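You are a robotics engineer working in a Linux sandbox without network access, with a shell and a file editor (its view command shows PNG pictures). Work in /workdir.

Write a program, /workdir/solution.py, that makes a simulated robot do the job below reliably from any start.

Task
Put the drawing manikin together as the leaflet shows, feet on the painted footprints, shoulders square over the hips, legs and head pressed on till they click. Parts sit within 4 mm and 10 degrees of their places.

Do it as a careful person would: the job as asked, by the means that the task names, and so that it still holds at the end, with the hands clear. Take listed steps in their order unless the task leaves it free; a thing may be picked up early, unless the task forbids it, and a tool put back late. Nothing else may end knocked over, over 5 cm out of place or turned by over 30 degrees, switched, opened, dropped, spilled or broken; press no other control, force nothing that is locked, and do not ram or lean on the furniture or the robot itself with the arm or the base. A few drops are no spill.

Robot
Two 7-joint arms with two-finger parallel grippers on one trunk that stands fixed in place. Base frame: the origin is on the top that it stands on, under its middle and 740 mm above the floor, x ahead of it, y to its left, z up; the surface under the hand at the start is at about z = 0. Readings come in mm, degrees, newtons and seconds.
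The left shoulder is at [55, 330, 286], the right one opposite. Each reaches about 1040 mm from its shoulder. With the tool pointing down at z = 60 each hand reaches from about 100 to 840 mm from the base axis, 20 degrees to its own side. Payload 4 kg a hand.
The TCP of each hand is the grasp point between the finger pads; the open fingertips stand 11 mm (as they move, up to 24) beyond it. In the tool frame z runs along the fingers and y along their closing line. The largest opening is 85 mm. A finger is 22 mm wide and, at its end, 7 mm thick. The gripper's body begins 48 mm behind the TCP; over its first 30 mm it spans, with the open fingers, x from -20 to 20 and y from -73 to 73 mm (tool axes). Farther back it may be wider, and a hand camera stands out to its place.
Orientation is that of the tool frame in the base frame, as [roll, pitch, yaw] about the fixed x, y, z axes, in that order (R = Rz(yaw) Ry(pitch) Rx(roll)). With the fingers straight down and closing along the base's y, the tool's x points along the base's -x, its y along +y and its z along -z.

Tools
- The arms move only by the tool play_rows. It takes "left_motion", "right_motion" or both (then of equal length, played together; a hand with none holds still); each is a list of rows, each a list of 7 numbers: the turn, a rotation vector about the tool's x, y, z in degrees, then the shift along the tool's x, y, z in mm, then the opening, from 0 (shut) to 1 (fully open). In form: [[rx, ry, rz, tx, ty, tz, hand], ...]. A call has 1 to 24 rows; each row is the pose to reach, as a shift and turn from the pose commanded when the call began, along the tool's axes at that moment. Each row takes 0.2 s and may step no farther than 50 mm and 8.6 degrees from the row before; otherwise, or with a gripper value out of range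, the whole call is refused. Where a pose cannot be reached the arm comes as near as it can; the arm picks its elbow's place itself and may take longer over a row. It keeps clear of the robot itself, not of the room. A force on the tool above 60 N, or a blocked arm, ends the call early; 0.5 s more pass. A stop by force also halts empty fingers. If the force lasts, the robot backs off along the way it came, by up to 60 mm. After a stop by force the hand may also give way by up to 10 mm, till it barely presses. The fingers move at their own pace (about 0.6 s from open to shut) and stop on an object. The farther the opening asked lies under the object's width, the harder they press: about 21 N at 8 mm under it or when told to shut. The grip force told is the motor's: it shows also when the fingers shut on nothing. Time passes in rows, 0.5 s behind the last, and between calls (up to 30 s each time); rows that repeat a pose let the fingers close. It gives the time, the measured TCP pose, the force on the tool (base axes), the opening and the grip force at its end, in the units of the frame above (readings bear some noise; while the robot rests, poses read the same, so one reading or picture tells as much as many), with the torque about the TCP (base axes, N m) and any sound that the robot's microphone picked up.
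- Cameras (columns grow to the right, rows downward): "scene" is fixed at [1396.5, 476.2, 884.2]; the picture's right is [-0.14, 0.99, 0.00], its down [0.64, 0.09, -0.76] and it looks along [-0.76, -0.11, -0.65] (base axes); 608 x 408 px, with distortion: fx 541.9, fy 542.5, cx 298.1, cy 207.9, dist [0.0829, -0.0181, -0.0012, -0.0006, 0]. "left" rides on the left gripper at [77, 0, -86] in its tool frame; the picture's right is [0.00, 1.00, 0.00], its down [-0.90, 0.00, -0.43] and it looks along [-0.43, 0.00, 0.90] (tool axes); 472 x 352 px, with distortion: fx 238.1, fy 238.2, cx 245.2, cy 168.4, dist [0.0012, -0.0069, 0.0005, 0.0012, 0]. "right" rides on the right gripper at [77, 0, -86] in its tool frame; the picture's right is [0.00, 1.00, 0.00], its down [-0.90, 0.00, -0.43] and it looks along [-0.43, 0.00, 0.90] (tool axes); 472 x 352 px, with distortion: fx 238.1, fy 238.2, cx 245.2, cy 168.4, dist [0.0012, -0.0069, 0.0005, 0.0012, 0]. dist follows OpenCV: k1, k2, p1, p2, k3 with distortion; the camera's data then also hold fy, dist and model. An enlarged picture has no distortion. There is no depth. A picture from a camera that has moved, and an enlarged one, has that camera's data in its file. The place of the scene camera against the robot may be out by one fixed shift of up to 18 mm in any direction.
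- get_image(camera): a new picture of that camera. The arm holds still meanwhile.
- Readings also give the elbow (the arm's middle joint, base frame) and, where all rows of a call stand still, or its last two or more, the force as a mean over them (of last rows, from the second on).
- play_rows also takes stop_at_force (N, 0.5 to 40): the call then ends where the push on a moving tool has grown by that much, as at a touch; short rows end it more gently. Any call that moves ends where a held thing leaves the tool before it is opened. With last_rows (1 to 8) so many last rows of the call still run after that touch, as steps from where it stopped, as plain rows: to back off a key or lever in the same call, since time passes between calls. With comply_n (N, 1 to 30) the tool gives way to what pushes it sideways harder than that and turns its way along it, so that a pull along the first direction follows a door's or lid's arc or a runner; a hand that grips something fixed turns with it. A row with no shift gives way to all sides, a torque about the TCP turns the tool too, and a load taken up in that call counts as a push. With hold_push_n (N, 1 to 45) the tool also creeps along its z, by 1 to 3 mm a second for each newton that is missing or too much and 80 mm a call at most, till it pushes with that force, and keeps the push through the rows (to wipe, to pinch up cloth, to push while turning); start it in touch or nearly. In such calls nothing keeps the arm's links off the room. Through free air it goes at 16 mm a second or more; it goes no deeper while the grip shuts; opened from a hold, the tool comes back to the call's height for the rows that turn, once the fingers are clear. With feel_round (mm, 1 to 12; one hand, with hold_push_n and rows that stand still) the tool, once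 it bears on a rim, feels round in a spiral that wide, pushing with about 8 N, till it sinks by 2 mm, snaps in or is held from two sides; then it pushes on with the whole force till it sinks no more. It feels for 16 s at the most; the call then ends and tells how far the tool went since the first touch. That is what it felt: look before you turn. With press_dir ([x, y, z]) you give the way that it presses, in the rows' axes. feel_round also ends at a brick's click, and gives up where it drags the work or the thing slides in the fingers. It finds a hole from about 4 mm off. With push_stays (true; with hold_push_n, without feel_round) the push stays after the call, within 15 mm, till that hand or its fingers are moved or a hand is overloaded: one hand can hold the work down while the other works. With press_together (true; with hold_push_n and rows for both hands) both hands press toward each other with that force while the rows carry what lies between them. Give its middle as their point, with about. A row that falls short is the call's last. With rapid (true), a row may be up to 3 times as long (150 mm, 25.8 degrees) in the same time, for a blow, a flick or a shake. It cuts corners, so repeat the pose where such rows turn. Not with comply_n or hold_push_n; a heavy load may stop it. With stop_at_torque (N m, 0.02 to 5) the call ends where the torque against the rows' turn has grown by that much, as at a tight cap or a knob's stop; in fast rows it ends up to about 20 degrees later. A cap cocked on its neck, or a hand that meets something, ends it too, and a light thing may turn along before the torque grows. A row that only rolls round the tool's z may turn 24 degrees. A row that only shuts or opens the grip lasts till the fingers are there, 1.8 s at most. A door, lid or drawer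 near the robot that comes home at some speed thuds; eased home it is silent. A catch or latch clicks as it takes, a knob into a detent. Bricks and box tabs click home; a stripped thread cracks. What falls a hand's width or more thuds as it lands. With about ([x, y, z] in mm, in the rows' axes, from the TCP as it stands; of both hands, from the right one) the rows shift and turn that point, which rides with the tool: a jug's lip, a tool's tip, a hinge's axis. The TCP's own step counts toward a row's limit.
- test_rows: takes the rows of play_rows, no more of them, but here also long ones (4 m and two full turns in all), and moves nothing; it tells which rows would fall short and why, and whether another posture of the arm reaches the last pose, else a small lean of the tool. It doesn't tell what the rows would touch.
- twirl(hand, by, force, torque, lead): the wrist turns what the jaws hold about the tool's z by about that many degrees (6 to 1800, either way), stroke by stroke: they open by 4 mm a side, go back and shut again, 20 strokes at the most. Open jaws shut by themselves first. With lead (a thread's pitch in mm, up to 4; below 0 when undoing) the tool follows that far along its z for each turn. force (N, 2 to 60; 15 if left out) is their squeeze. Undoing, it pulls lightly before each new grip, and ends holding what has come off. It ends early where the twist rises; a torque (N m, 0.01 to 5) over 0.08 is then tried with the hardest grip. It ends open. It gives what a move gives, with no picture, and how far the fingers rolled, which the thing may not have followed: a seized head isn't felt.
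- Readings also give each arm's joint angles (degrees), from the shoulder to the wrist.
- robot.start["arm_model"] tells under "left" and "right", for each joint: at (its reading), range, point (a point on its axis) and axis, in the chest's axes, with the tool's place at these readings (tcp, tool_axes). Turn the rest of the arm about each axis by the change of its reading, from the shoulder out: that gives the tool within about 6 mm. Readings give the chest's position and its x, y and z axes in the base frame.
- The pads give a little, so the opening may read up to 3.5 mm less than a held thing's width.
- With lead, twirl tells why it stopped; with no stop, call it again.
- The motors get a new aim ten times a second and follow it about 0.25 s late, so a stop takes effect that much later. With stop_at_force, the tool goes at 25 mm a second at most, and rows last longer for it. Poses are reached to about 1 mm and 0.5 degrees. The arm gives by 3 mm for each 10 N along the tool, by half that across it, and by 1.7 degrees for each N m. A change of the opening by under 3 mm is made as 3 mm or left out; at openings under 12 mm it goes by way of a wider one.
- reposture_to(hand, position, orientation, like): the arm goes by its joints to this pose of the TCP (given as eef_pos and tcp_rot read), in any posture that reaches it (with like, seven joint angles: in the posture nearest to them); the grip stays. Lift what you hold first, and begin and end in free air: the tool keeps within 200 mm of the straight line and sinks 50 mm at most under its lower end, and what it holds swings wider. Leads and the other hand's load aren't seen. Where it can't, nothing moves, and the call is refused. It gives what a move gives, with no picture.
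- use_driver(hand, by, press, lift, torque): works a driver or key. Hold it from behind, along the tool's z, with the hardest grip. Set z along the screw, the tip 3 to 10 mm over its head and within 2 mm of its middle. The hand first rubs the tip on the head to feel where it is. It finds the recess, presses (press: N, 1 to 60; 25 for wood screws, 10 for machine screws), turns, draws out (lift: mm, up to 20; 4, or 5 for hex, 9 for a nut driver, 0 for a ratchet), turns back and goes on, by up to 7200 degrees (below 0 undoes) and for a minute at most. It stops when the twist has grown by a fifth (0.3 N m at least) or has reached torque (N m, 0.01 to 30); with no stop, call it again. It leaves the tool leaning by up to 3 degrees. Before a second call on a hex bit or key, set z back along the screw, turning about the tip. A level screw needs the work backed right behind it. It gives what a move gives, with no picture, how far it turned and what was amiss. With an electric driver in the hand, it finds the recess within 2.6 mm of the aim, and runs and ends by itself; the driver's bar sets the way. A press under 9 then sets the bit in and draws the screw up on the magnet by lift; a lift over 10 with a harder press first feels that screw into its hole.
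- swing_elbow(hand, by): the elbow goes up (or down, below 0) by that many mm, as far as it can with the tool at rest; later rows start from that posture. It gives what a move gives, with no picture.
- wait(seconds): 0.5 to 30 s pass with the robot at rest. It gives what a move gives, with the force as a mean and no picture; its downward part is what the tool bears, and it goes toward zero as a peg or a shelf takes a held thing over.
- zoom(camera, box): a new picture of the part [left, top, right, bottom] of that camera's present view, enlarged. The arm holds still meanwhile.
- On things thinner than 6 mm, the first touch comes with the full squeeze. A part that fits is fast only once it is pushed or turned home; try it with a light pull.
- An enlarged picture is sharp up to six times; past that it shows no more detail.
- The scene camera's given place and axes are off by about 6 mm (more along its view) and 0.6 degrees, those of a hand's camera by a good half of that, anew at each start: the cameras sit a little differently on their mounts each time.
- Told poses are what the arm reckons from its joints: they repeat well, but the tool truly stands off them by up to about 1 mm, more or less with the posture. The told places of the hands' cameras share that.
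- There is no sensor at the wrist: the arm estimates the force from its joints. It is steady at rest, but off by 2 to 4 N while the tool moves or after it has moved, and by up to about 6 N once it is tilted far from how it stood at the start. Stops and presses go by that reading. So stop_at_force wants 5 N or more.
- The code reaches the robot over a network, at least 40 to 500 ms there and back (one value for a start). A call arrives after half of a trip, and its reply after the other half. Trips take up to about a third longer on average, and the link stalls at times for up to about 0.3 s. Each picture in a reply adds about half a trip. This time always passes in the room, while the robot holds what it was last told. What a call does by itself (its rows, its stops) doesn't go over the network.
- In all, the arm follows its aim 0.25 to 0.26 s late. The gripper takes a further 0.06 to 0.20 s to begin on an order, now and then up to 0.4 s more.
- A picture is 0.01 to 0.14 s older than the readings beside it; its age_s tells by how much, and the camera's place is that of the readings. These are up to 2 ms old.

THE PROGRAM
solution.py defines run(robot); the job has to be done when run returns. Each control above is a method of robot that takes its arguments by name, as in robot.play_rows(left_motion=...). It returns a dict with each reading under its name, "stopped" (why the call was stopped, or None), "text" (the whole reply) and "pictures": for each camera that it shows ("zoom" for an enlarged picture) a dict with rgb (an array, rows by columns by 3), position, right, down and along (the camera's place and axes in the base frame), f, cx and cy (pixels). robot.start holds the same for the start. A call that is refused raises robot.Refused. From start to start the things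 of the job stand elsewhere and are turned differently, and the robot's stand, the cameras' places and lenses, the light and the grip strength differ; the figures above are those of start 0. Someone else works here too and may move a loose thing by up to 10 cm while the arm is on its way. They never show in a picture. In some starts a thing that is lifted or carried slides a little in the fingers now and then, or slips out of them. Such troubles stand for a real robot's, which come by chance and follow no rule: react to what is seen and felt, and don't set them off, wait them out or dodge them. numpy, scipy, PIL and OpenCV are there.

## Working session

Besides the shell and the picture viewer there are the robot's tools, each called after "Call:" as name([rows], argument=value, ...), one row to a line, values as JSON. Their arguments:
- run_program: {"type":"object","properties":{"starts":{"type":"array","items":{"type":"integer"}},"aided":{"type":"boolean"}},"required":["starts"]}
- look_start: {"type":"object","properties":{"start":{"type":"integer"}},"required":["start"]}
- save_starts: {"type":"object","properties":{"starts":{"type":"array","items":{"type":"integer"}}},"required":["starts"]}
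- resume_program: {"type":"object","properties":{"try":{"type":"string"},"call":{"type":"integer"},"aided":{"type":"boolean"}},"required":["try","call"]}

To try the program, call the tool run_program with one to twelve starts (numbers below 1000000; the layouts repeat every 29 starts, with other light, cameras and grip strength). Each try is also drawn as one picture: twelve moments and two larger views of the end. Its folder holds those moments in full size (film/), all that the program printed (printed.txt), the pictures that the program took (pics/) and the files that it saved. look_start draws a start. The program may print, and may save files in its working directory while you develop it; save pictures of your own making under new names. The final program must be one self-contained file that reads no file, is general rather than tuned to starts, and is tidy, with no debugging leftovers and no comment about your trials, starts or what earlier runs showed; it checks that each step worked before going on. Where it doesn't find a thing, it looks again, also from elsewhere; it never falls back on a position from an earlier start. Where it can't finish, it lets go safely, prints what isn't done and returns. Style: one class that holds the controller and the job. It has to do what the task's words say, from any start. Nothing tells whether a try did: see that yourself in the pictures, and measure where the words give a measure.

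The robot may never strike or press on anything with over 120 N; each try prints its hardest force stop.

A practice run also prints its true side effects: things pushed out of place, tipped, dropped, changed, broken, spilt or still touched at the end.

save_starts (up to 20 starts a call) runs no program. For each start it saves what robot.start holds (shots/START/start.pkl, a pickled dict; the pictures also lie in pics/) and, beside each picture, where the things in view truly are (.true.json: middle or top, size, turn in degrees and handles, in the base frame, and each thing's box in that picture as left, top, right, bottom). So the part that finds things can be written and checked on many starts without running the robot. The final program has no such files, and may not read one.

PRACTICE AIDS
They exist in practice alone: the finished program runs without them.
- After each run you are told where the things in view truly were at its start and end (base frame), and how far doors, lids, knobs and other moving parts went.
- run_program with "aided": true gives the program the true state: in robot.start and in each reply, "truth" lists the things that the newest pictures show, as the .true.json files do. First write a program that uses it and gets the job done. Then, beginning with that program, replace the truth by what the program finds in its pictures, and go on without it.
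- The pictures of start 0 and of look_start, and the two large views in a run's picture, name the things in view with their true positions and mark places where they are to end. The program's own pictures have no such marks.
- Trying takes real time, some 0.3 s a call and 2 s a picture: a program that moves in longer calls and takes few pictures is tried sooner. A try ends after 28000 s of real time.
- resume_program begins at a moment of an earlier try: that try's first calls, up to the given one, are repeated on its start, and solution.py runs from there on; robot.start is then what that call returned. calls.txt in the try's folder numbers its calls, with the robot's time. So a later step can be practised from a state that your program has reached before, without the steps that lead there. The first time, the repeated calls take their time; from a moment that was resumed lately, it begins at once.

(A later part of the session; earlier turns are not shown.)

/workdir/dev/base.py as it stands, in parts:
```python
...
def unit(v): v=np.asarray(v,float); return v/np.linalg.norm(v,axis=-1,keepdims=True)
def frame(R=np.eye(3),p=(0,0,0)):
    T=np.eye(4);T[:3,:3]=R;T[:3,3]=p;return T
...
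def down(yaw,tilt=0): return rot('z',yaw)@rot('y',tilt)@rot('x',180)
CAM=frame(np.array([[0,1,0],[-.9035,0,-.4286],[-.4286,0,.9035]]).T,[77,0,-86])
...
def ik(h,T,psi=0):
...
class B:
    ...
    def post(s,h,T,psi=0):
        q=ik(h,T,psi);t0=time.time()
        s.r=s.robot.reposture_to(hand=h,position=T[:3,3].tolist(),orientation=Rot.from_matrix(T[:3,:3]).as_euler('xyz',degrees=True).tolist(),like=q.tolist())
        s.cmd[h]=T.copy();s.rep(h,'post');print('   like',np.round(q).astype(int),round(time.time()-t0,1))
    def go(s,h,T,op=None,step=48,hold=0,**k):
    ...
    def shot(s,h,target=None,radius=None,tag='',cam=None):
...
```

Call:
run_program(starts=[6], aided=true)

```text
start 6: the program crashed; ended at 37 s after 31 calls; force stops 0; side effects: none; picture: runs/006_start6/film.png
truly, at the start (base frame, mm): manikin hips middle [387.0, -447.0, 41.0], turned -19.0 degrees; waist ball middle [721.0, -327.0, 10.0], turned -12.0 degrees; manikin chest middle [521.0, -484.0, 47.0], turned -122.0 degrees; manikin arm middle [239.0, -229.0, 81.0], turned -45.0 degrees; manikin arm middle [195.0, -185.0, 81.0], turned 135.0 degrees; manikin neck middle [287.0, -344.0, 16.0], turned -85.0 degrees; manikin leg middle [462.0, -527.0, 80.0], turned 13.0 degrees; manikin leg middle [594.0, -448.0, 80.0], turned -168.0 degrees; manikin head middle [289.0, -196.0, 28.0], turned -169.0 degrees; weighted plinth middle [429.0, -348.0, 26.0], turned 135.0 degrees; manikin work board middle [451.0, -327.0, 68.0], turned 135.0 degrees; leaflet middle [305.0, -612.0, 133.0], turned 138.0 degrees
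truly, at the end (base frame, mm): manikin hips middle [387.0, -447.0, 41.0], turned -19.0 degrees; waist ball middle [721.0, -327.0, 10.0], turned -12.0 degrees; manikin chest middle [521.0, -484.0, 47.0], turned -122.0 degrees; manikin arm middle [239.0, -229.0, 81.0], turned -45.0 degrees; manikin neck middle [287.0, -344.0, 16.0], turned -85.0 degrees; manikin leg middle [462.0, -527.0, 80.0], turned 13.0 degrees; manikin leg middle [594.0, -448.0, 80.0], turned -168.0 degrees; manikin head middle [289.0, -196.0, 28.0], turned -169.0 degrees; leaflet middle [305.0, -612.0, 133.0], turned 138.0 degrees; weighted plinth middle [429.0, -348.0, 26.0], turned 135.0 degrees; manikin work board middle [451.0, -327.0, 68.0], turned 135.0 degrees
1  -69  -54  102  -59  118 -175] F [-1.0, 0.3, -0.9] w 85.3 0.1 None 14.8 
go r [ 427.1 -349.3  259.1] err [-1.9 -1.3 -0.9] [ -0.   -0.3 162.8] q [-141  -69  -54  102  -59  117 -175] F [-0.4, 1.5, 0.2] w 85.3 0.0 None 15.8 
go r [ 426.8 -349.6  259.3] err [-2.2 -1.6 -0.7] [-0.2 -0.2 88.3] q [-141  -69  -54  102  -59  117 -176] F [-1.3, 1.9, 0.0] w 85.3 0.0 None 16.8 
go r [ 426.8 -349.5  258.8] err [-2.2 -1.5 -1.2] [ 0.3  0.3 88.1] q [-129  -34  -92  102  -35   79  -43] F [-0.5, 0.8, -1.3] w 85.3 0.0 None 21.5 
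go r [ 427.1 -350.3   99. ] err [-1.9 -2.3 -1. ] [ 0.3  0.3 88.3] q [-140  -46 -108  117  -53   58  -29] F [-0.2, 1.3, -1.0] w 85.3 0.0 None 23.5 
go r [ 427.2 -350.3   99.1] err [-1.8 -2.3 -0.9] [ 0.3  0.3 88.3] q [-140  -45 -108  117  -53   58  -29] F [-0.3, 1.3, -1.0] w 25.2 0.0 None 26.1 
go r [ 427.2 -350.3   99.1] err [-1.8 -2.3 -0.9] [ 0.3  0.3 88.3] q [-140  -45 -108  117  -53   58  -29] F [-0.3, 1.2, -1.1] w 0.0 22.1 None 28.4 
go r [ 425.9 -349.8  259.2] err [-3.1 -1.8 -0.8] [ 0.2  0.4 88.4] q [-129  -34  -92  102  -34   78  -44] F [0.9, 0.0, -2.0] w 85.3 0.0 None 30.0 
go r [ 451.3 -570.9  197.9] err [-198.7 -240.9   -2.1] [ 0.4 -0.1 88.3] q [-174  -43 -110   92  -41   76  -17] F [-0.2, 2.1, -3.5] w 85.3 0.2 None 31.7 
go r [ 454.7 -603.5  149. ] err [-266.3 -276.5   49. ] [-0.1  0.6 88. ] q [-175  -67  -85   92  -67   94    2] F [-0.3, 2.1, -0.2] w 85.3 0.1 None 33.2 
go r [ 454.6 -601.7  149. ] err [-216.4 -274.7   69. ] [19.3 20.4 86.5] q [-175  -66  -86   93  -66   92    1] F [0.3, 1.0, -0.4] w 85.3 0.0 None 34.2 
go r [ 456.6 -656.3  174.8] err [-274.4 -329.3   94.8] [-53.9  20.   70.3] q [-151  -89  -71  113  -79   57   -3] F [0.9, 3.5, -2.7] w 85.3 0.1 None 36.8 
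Traceback (most recent call last):
  File "solution.py", line 22, in run
    b.shot(h,[721,-327,10],25,tag='ball')
    ~~~~~~^^^^^^^^^^^^^^^^^^^^^^^^^^^^^^^
  File "/workdir/dev/base.py", line 58, in shot
    r=s.robot.zoom(camera=cam,box=[float(x) for x in(max(0,u[0]-k),max(0,u[1]-k),min(W,u[0]+k),min(H,u[1]+k))])
Refused: 857.169463824858 is not a number from 0 to 352
```

```bash
cd /workdir; head -14 runs/006_start6/printed.txt
```

```text
go l [350.9 199.4 400. ] err [ 0.9 -0.6  0. ] [ 0. -0.  0.] q [ 24   1   0  89   0  91 156] F [0.4, -0.7, -1.0] w 85.3 0.1 None 2.5 
post r [ 316.6 -360.5  366.1] err [-113.4  -10.5  -33.9] [  7.3   0.4 123.1] q [-69 -16 -41 105 -15  84 -93] F [0.5, 1.9, -1.6] w 85.3 0.0 stopped (right hand): the arm was blocked (upper arm on something outside); the commanded pose is now the measured one 7.2 
   like [-3  8  0 81  0 91  3] 5.0
go r [ 319.4 -361.6  345.6] err [-109.6  -13.6   85.6] [  -3.8   -7.3 -160.7] q [-69 -15 -43 108 -14  79 -80] F [0.6, 2.4, -2.1] w 85.3 0.0 stopped in row 4 (right hand): the arm was blocked (upper arm on something outside); the commanded pose is now the measured one 9.4 
    ['the right upper arm leant on something, up to 78 N', 'hardest press of base, trunk or arm so far: 75 N', 'stops so far: 2', 'stopped in row 4 (right hand): the arm was blocked (upper arm on something outside); the commanded pose is now the measured one']
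go r [ 429.  -348.1  259.2] err [ 0.  -0.1 -0.8] [ 0.2  0.2 -0.1] q [-130  -32  -95  101  -33   78 -153] F [-0.3, 0.8, -1.4] w 85.3 0.1 None 12.4 
go r [ 428.1 -348.3  259.2] err [-0.9 -0.3 -0.8] [ -0.1   0.2 -47.3] q [-141  -69  -54  102  -59  118 -175] F [-1.0, 0.3, -0.9] w 85.3 0.1 None 14.8 
go r [ 427.1 -349.3  259.1] err [-1.9 -1.3 -0.9] [ -0.   -0.3 162.8] q [-141  -69  -54  102  -59  117 -175] F [-0.4, 1.5, 0.2] w 85.3 0.0 None 15.8 
go r [ 426.8 -349.6  259.3] err [-2.2 -1.6 -0.7] [-0.2 -0.2 88.3] q [-141  -69  -54  102  -59  117 -176] F [-1.3, 1.9, 0.0] w 85.3 0.0 None 16.8 
go r [ 426.8 -349.5  258.8] err [-2.2 -1.5 -1.2] [ 0.3  0.3 88.1] q [-129  -34  -92  102  -35   79  -43] F [-0.5, 0.8, -1.3] w 85.3 0.0 None 21.5 
go r [ 427.1 -350.3   99. ] err [-1.9 -2.3 -1. ] [ 0.3  0.3 88.3] q [-140  -46 -108  117  -53   58  -29] F [-0.2, 1.3, -1.0] w 85.3 0.0 None 23.5 
go r [ 427.2 -350.3   99.1] err [-1.8 -2.3 -0.9] [ 0.3  0.3 88.3] q [-140  -45 -108  117  -53   58  -29] F [-0.3, 1.3, -1.0] w 25.2 0.0 None 26.1 
go r [ 427.2 -350.3   99.1] err [-1.8 -2.3 -0.9] [ 0.3  0.3 88.3] q [-140  -45 -108  117  -53   58  -29] F [-0.3, 1.2, -1.1] w 0.0 22.1 None 28.4 
go r [ 425.9 -349.8  259.2] err [-3.1 -1.8 -0.8] [ 0.2  0.4 88.4] q [-129  -34  -92  102  -34   78  -44] F [0.9, 0.0, -2.0] w 85.3 0.0 None 30.0 
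```

View /workdir/runs/006_start6/film.png

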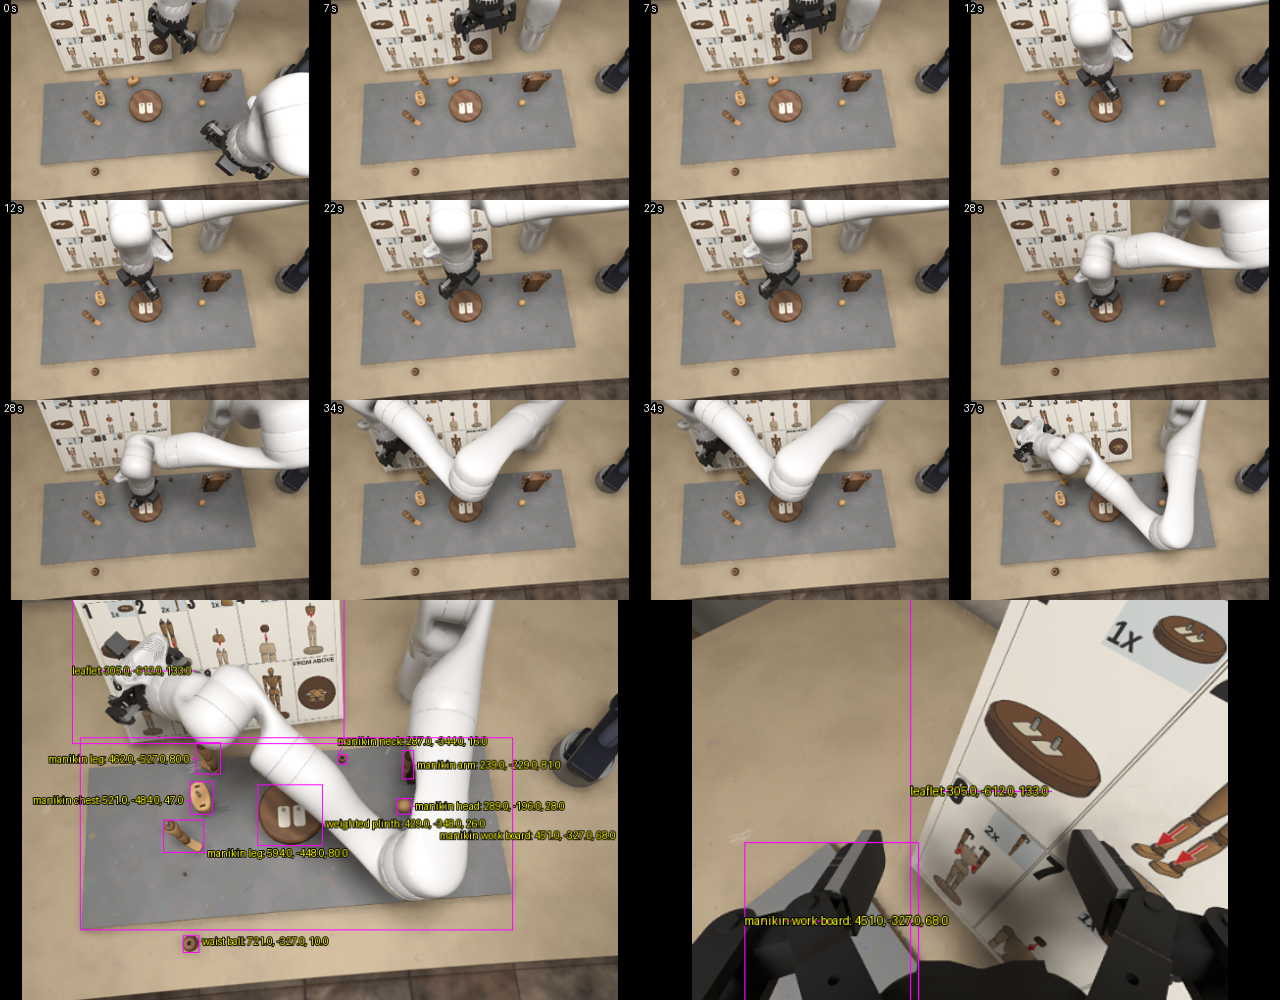

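```bash
cd /workdir; python3 -c "
from PIL import Image
W=Image.new('RGB',(608*3,408*2))
for i,k in enumerate([9,20,25,26,27,19]):
    W.paste(Image.open(f'/workdir/shots/{k}/pics/000_scene.png'),((i%3)*608,(i//3)*408))
W.resize((1520,680)).save('/tmp/a.png')
"; cat runs/006_start6/calls.txt | head -5
```

```text
1 2.5 s play_rows
2 7.2 s reposture_to
3 7.3 s zoom
4 9.4 s play_rows
5 9.5 s zoom
```

View /tmp/a.png

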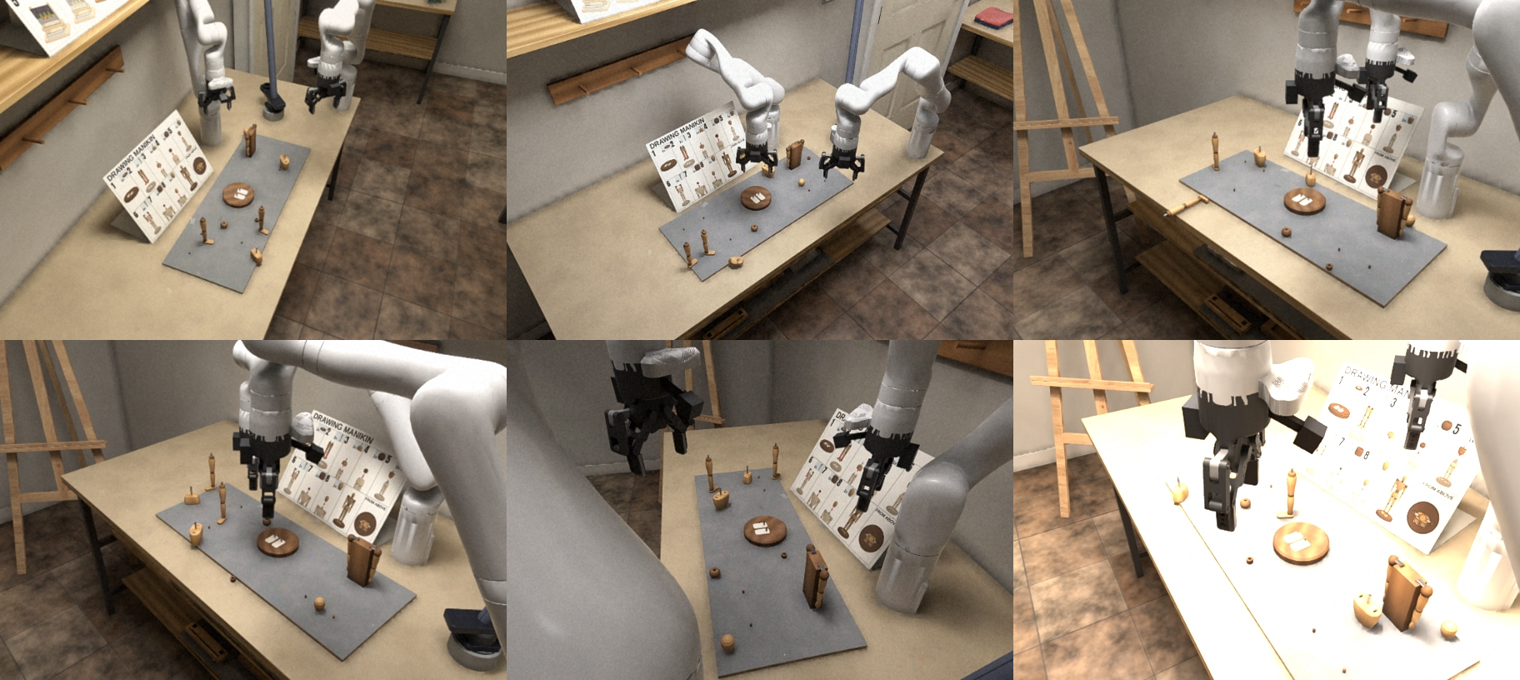

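```bash
cd /workdir; cat > solution.py <<'E'
import sys; sys.path.insert(0,'/workdir/dev')
from base import *
def look(eye,target):
    a=unit(np.array(target,float)-eye);r=unit(np.cross(a,[0,0,1]));return frame(np.c_[r,np.cross(a,r),a],eye)@np.linalg.inv(CAM)
def run(robot):
    b=B(robot);h='left'
    b.go('right',frame(b.cmd['right'][:3,:3],[400,-330,300]))
    for eye,t in [([550,150,650],[60,-330,620]),([700,50,500],[60,-330,620]),([350,180,800],[60,-330,620]),([680,60,400],[400,-330,380])]:
        T=look(np.array(eye,float),t);print(ik(h,T))
        try: b.post(h,T)
        except Exception as e: print(e); continue
        b.shot(h,tag='room')
    b.shot(h,[400,-330,400],150,tag='hand')
    b.go('right',frame(down(135),[400,-330,300]),op=0.35)
    b.shot(h,[400,-330,400],150,tag='hand')
E
```

```text
(no output)
```

Call:
run_program(starts=[6], aided=true)

```text
start 6: the program ran to its end; ended at 19 s after 7 calls; force stops 0; side effects: none; picture: runs/007_start6/film.png
truly, at the start (base frame, mm): manikin hips middle [387.0, -447.0, 41.0], turned -19.0 degrees; waist ball middle [721.0, -327.0, 10.0], turned -12.0 degrees; manikin chest middle [521.0, -484.0, 47.0], turned -122.0 degrees; manikin arm middle [239.0, -229.0, 81.0], turned -45.0 degrees; manikin arm middle [195.0, -185.0, 81.0], turned 135.0 degrees; manikin neck middle [287.0, -344.0, 16.0], turned -85.0 degrees; manikin leg middle [462.0, -527.0, 80.0], turned 13.0 degrees; manikin leg middle [594.0, -448.0, 80.0], turned -168.0 degrees; manikin head middle [289.0, -196.0, 28.0], turned -169.0 degrees; weighted plinth middle [429.0, -348.0, 26.0], turned 135.0 degrees; manikin work board middle [451.0, -327.0, 68.0], turned 135.0 degrees; leaflet middle [305.0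, -612.0, 133.0], turned 138.0 degrees
truly, at the end (base frame, mm): manikin hips middle [387.0, -447.0, 41.0], turned -19.0 degrees; waist ball middle [721.0, -327.0, 10.0], turned -12.0 degrees; manikin chest middle [521.0, -484.0, 47.0], turned -122.0 degrees; manikin arm middle [239.0, -229.0, 81.0], turned -45.0 degrees; manikin arm middle [195.0, -185.0, 81.0], turned 135.0 degrees; manikin neck middle [287.0, -344.0, 16.0], turned -85.0 degrees; manikin leg middle [462.0, -527.0, 80.0], turned 13.0 degrees; manikin leg middle [594.0, -448.0, 80.0], turned -168.0 degrees; manikin head middle [289.0, -196.0, 28.0], turned -169.0 degrees; weighted plinth middle [429.0, -348.0, 26.0], turned 135.0 degrees; manikin work board middle [451.0, -327.0, 68.0], turned 135.0 degrees; leaflet middle [305.0, -612.0, 133.0], turned 138.0 degrees
go r [ 400.  -330.   299.9] err [ 0.   0.  -0.1] [ 0.   0.4 -0. ] q [-120  -25  -91  100  -25   81 -147] F [-0.3, 1.7, -2.0] w 85.3 0.0 None 1.2 
[   5.3   48.1   -0.    55.7   71.5 -132.2  -91.9]
it found no way there; nothing moved
None
'NoneType' object has no attribute 'tolist'
[  -4.7   11.1    0.    80.3   80.9 -124.2  -94. ]
post l [302.3  96.7 736.4] err [-0.1  0.4  0.1] [-0.2  0.3  0.1] q [ -29   14  -32   80   88 -117  -93] F [2.4, -0.3, -2.1] w 85.3 0.0 None 16.2 
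   like [  -5   11    0   80   81 -124  -94] 10.2
None
'NoneType' object has no attribute 'tolist'
go r [ 400.  -330.1  300. ] err [ 0.  -0.1  0. ] [ 0.1 -0.1  0.1] q [-124  -46  -69  101  -42   97 -168] F [0.4, 0.9, -1.9] w 30.4 0.0 None 18.3
```

```bash
cd /workdir; cat > dev/show.py <<'E'
import sys,pickle,numpy as np,cv2
def sheet(ims,cols,path='/tmp/a.png',scale=1):
    h=max(i.shape[0] for i in ims);w=max(i.shape[1] for i in ims);rows=(len(ims)+cols-1)//cols
    W=np.zeros((h*rows,w*cols,3),np.uint8)
    for k,i in enumerate(ims): W[(k//cols)*h:(k//cols)*h+i.shape[0],(k%cols)*w:(k%cols)*w+i.shape[1]]=i
    if scale!=1: W=cv2.resize(W,None,fx=scale,fy=scale,interpolation=cv2.INTER_AREA if scale<1 else cv2.INTER_CUBIC)
    cv2.imwrite(path,W[...,::-1])
if __name__=='__main__':
    L=pickle.load(open(sys.argv[1],'rb'));idx=eval(sys.argv[2]) if len(sys.argv)>2 and sys.argv[2]!='-' else range(len(L))
    ims=[]
    for i in idx:
        im=L[i]['rgb'].copy();cv2.putText(im,f"{i} {L[i].get('tag','')}",(3,14),0,.5,(255,0,255),1);ims.append(im)
    sheet(ims,int(sys.argv[3]) if len(sys.argv)>3 else 3,scale=float(sys.argv[4]) if len(sys.argv)>4 else 1)
E
python3 dev/show.py runs/007_start6/log.pkl - 3
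```

```text
(no output)
```

View /tmp/a.png

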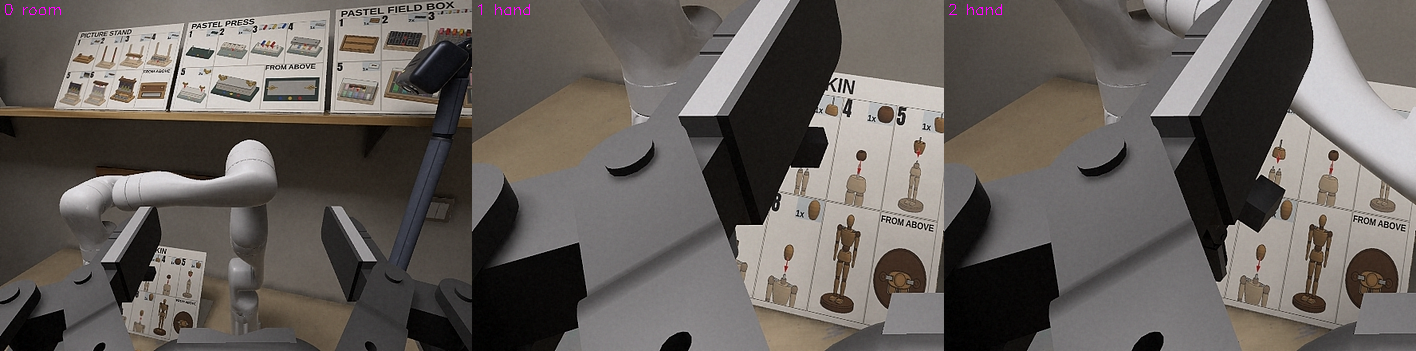

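```bash
cd /workdir; cat > /tmp/t.py <<'E'
import sys; sys.path.insert(0,'dev')
from base import *; from show import *
import cv2
L=pickle.load(open('runs/007_start6/log.pkl','rb'))
V=[L[0]]+[pickle.load(open(f'shots/{k}/start.pkl','rb'))['pictures']['scene'] for k in (9,20)]
n=unit([1,1,0]);t=unit([1,-1,0])
# resample each view on (along-wall, elevation-angle) and print the colour profile
for v in V:
    C=np.array(v['position']);R=np.c_[v['right'],v['down'],v['along']]
    print('cam n,t,z',C@n,C@t,C[2])
    ang=np.arange(-70,15,.25);out=[]
    for a in ang:
        d=-n*np.cos(np.radians(a))+np.array([0,0,np.sin(np.radians(a))])
        s=np.linspace(-2.5,1,400);D=(d+s[:,None]*t)@R
        ok=D[:,2]>.1
        K=np.array([[v['f'],0,v['cx']],[0,v.get('fy',v['f']),v['cy']],[0,0,1]])
        uv=cv2.projectPoints(D,np.zeros(3),np.zeros(3),K,np.array(v.get('dist',np.zeros(5)),float))[0][:,0].astype(np.float32)
        uv[~ok|(np.abs(D[:,:2]/D[:,2:]).max(1)>1.1)]=-9
        out.append(cv2.remap(v['rgb'],uv[None,:,0].copy(),uv[None,:,1].copy(),1)[0])
    im=cv2.resize(np.array(out)[::-1],None,fx=1.2,fy=2)
    for a in range(-70,15,5): cv2.putText(im,str(a),(0,int((14.75-a)*8)+4),0,.35,(255,255,0),1); cv2.line(im,(25,int((14.75-a)*8)),(40,int((14.75-a)*8)),(255,255,0))
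    v['im']=im
sheet([v['im'] for v in V],3)
E
python3 /tmp/t.py
```

```text
cam n,t,z 375.75654352253133 119.92531008923845 798.0
cam n,t,z 553.593898990948 1626.1334646947032 1320.1
cam n,t,z 1041.9218420783777 1326.0373467591326 1365.0
```

View /tmp/a.png

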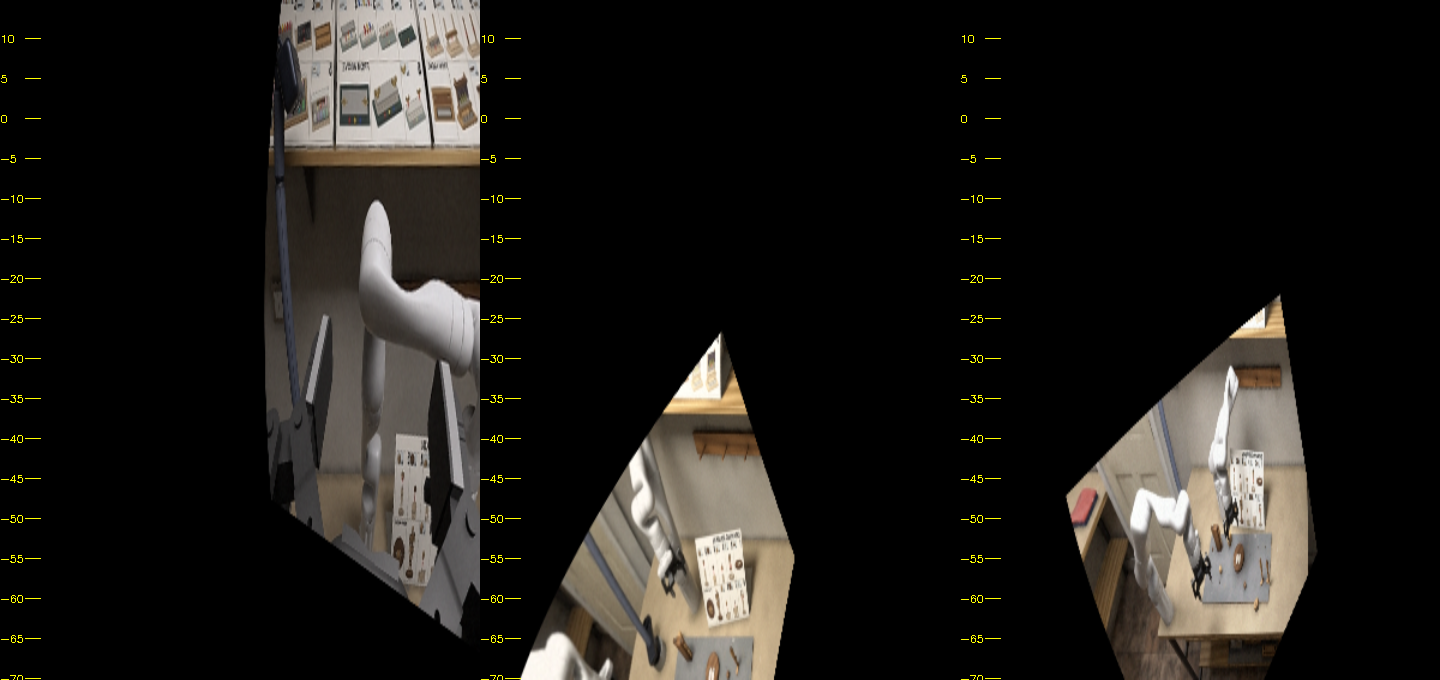

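```bash
cd /workdir
cat > /tmp/t.py <<'E'
import sys; sys.path.insert(0,'dev')
from base import *
s=pickle.load(open('shots/6/start.pkl','rb'));m=s['arm_model']['right']
P=np.array(m['point']);A=unit(m['axis'])
def fk(q):
    R=np.eye(3);t=np.zeros(3);ps=[];as_=[]
    for i in range(7):
        p=R@P[i]+t;a=R@A[i];ps.append(p);as_.append(a)
        Ri=Rot.from_rotvec(a*np.radians(q[i]-m['at'][i])).as_matrix();R,t=Ri@R,Ri@(t-p)+p
    T=frame(R@np.array(m['tool_axes']).T,R@np.array(m['tcp'])+t+[0,0,285.8])
    J=np.array([np.r_[np.cross(a,T[:3,3]-[0,0,285.8]-p),a] for p,a in zip(ps,as_)]).T
    return T,J,ps[3]+[0,0,285.8]
def sim(q,T1,n=40):
    q=np.array(q,float);T0=fk(q)[0];w=Rot.from_matrix(T1[:3,:3]@T0[:3,:3].T).as_rotvec()
    for i in list(range(1,n+1))+[n,n]:
        T,J,_=fk(q);R=Rot.from_rotvec(w*i/n).as_matrix()@T0[:3,:3];p=T0[:3,3]+(T1[:3,3]-T0[:3,3])*i/n
        q+=np.degrees(np.linalg.pinv(J)@np.r_[p-T[:3,3],Rot.from_matrix(R@T[:3,:3].T).as_rotvec()])
    return q
Q=[[-91.0,-23.7,-55.6,114.9,-19.6,79.7,-138.5],[-129.3,-25.7,-95.6,91.3,-25.6,86.5,-145.1],[-140.5,-15.1,-120.6,91.5,-13.2,81.1,-68.9],[-150.4,-11.9,-135.1,92,-8.6,79.7,6.2],[-151.2,-11.7,-136.2,91.9,-8.4,79.8,25.8],[-135.5,-17.3,-112.6,91.6,-16.2,81.8,-65.7],None,[-129,-34,-92,102,-35,79,-43],[-140,-46,-108,117,-53,58,-29],[-129,-34,-92,102,-34,78,-44],[-174,-43,-110,92,-41,76,-17],None,[43.7,36.1,-2.4,44.6,1.4,99.4,134.7]]
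for a,b in zip(Q,Q[1:]):
    if a and b:
        q=sim(a,fk(b)[0]);print(np.array(b),q,fk(b)[2],fk(q)[2])
E
python3 /tmp/t.py
```

```text
[-129.3  -25.7  -95.6   91.3  -25.6   86.5 -145.1] [-129.2  -26.   -95.1   91.3  -25.9   86.7 -144.7] [ 169.6 -176.6  662.3] [ 170.7 -174.8  661.2]
[-140.5  -15.1 -120.6   91.5  -13.2   81.1  -68.9] [-140.1  -15.3 -120.    91.5  -13.4   81.2  -68.6] [ 139.1 -245.4  690.7] [ 139.5 -244.1  690.3]
[-150.4  -11.9 -135.1   92.    -8.6   79.7    6.2] [-150.8  -11.8 -135.6   92.    -8.5   79.7    6.1] [ 131.2 -270.9  696.7] [ 131.1 -271.6  696.8]
[-151.2  -11.7 -136.2   91.9   -8.4   79.8   25.8] [-152.7  -11.4 -138.2   91.9   -7.9   79.7   25.3] [ 130.7 -272.5  697. ] [ 130.  -275.4  697.5]
[-135.5  -17.3 -112.6   91.6  -16.2   81.8  -65.7] [-138.1  -15.8 -117.2   91.7  -14.3   81.1  -67.8] [ 143.3 -228.3  685.8] [ 139.5 -239.1  689.2]
[-140  -46 -108  117  -53   58  -29] [-139.9  -46.2 -107.7  117.   -53.2   58.2  -28.8] [ 286.3 -122.3  573.8] [ 286.7 -121.2  572.7]
[-129  -34  -92  102  -34   78  -44] [-129.   -34.3  -91.6  102.   -34.3   78.3  -43.6] [ 202.1 -135.5  631.1] [ 203.3 -133.8  629.7]
[-174  -43 -110   92  -41   76  -17] [-174.   -43.  -110.1   92.   -41.    76.   -17. ] [ 348.3 -285.7  589.5] [ 348.1 -285.8  589.7]
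```

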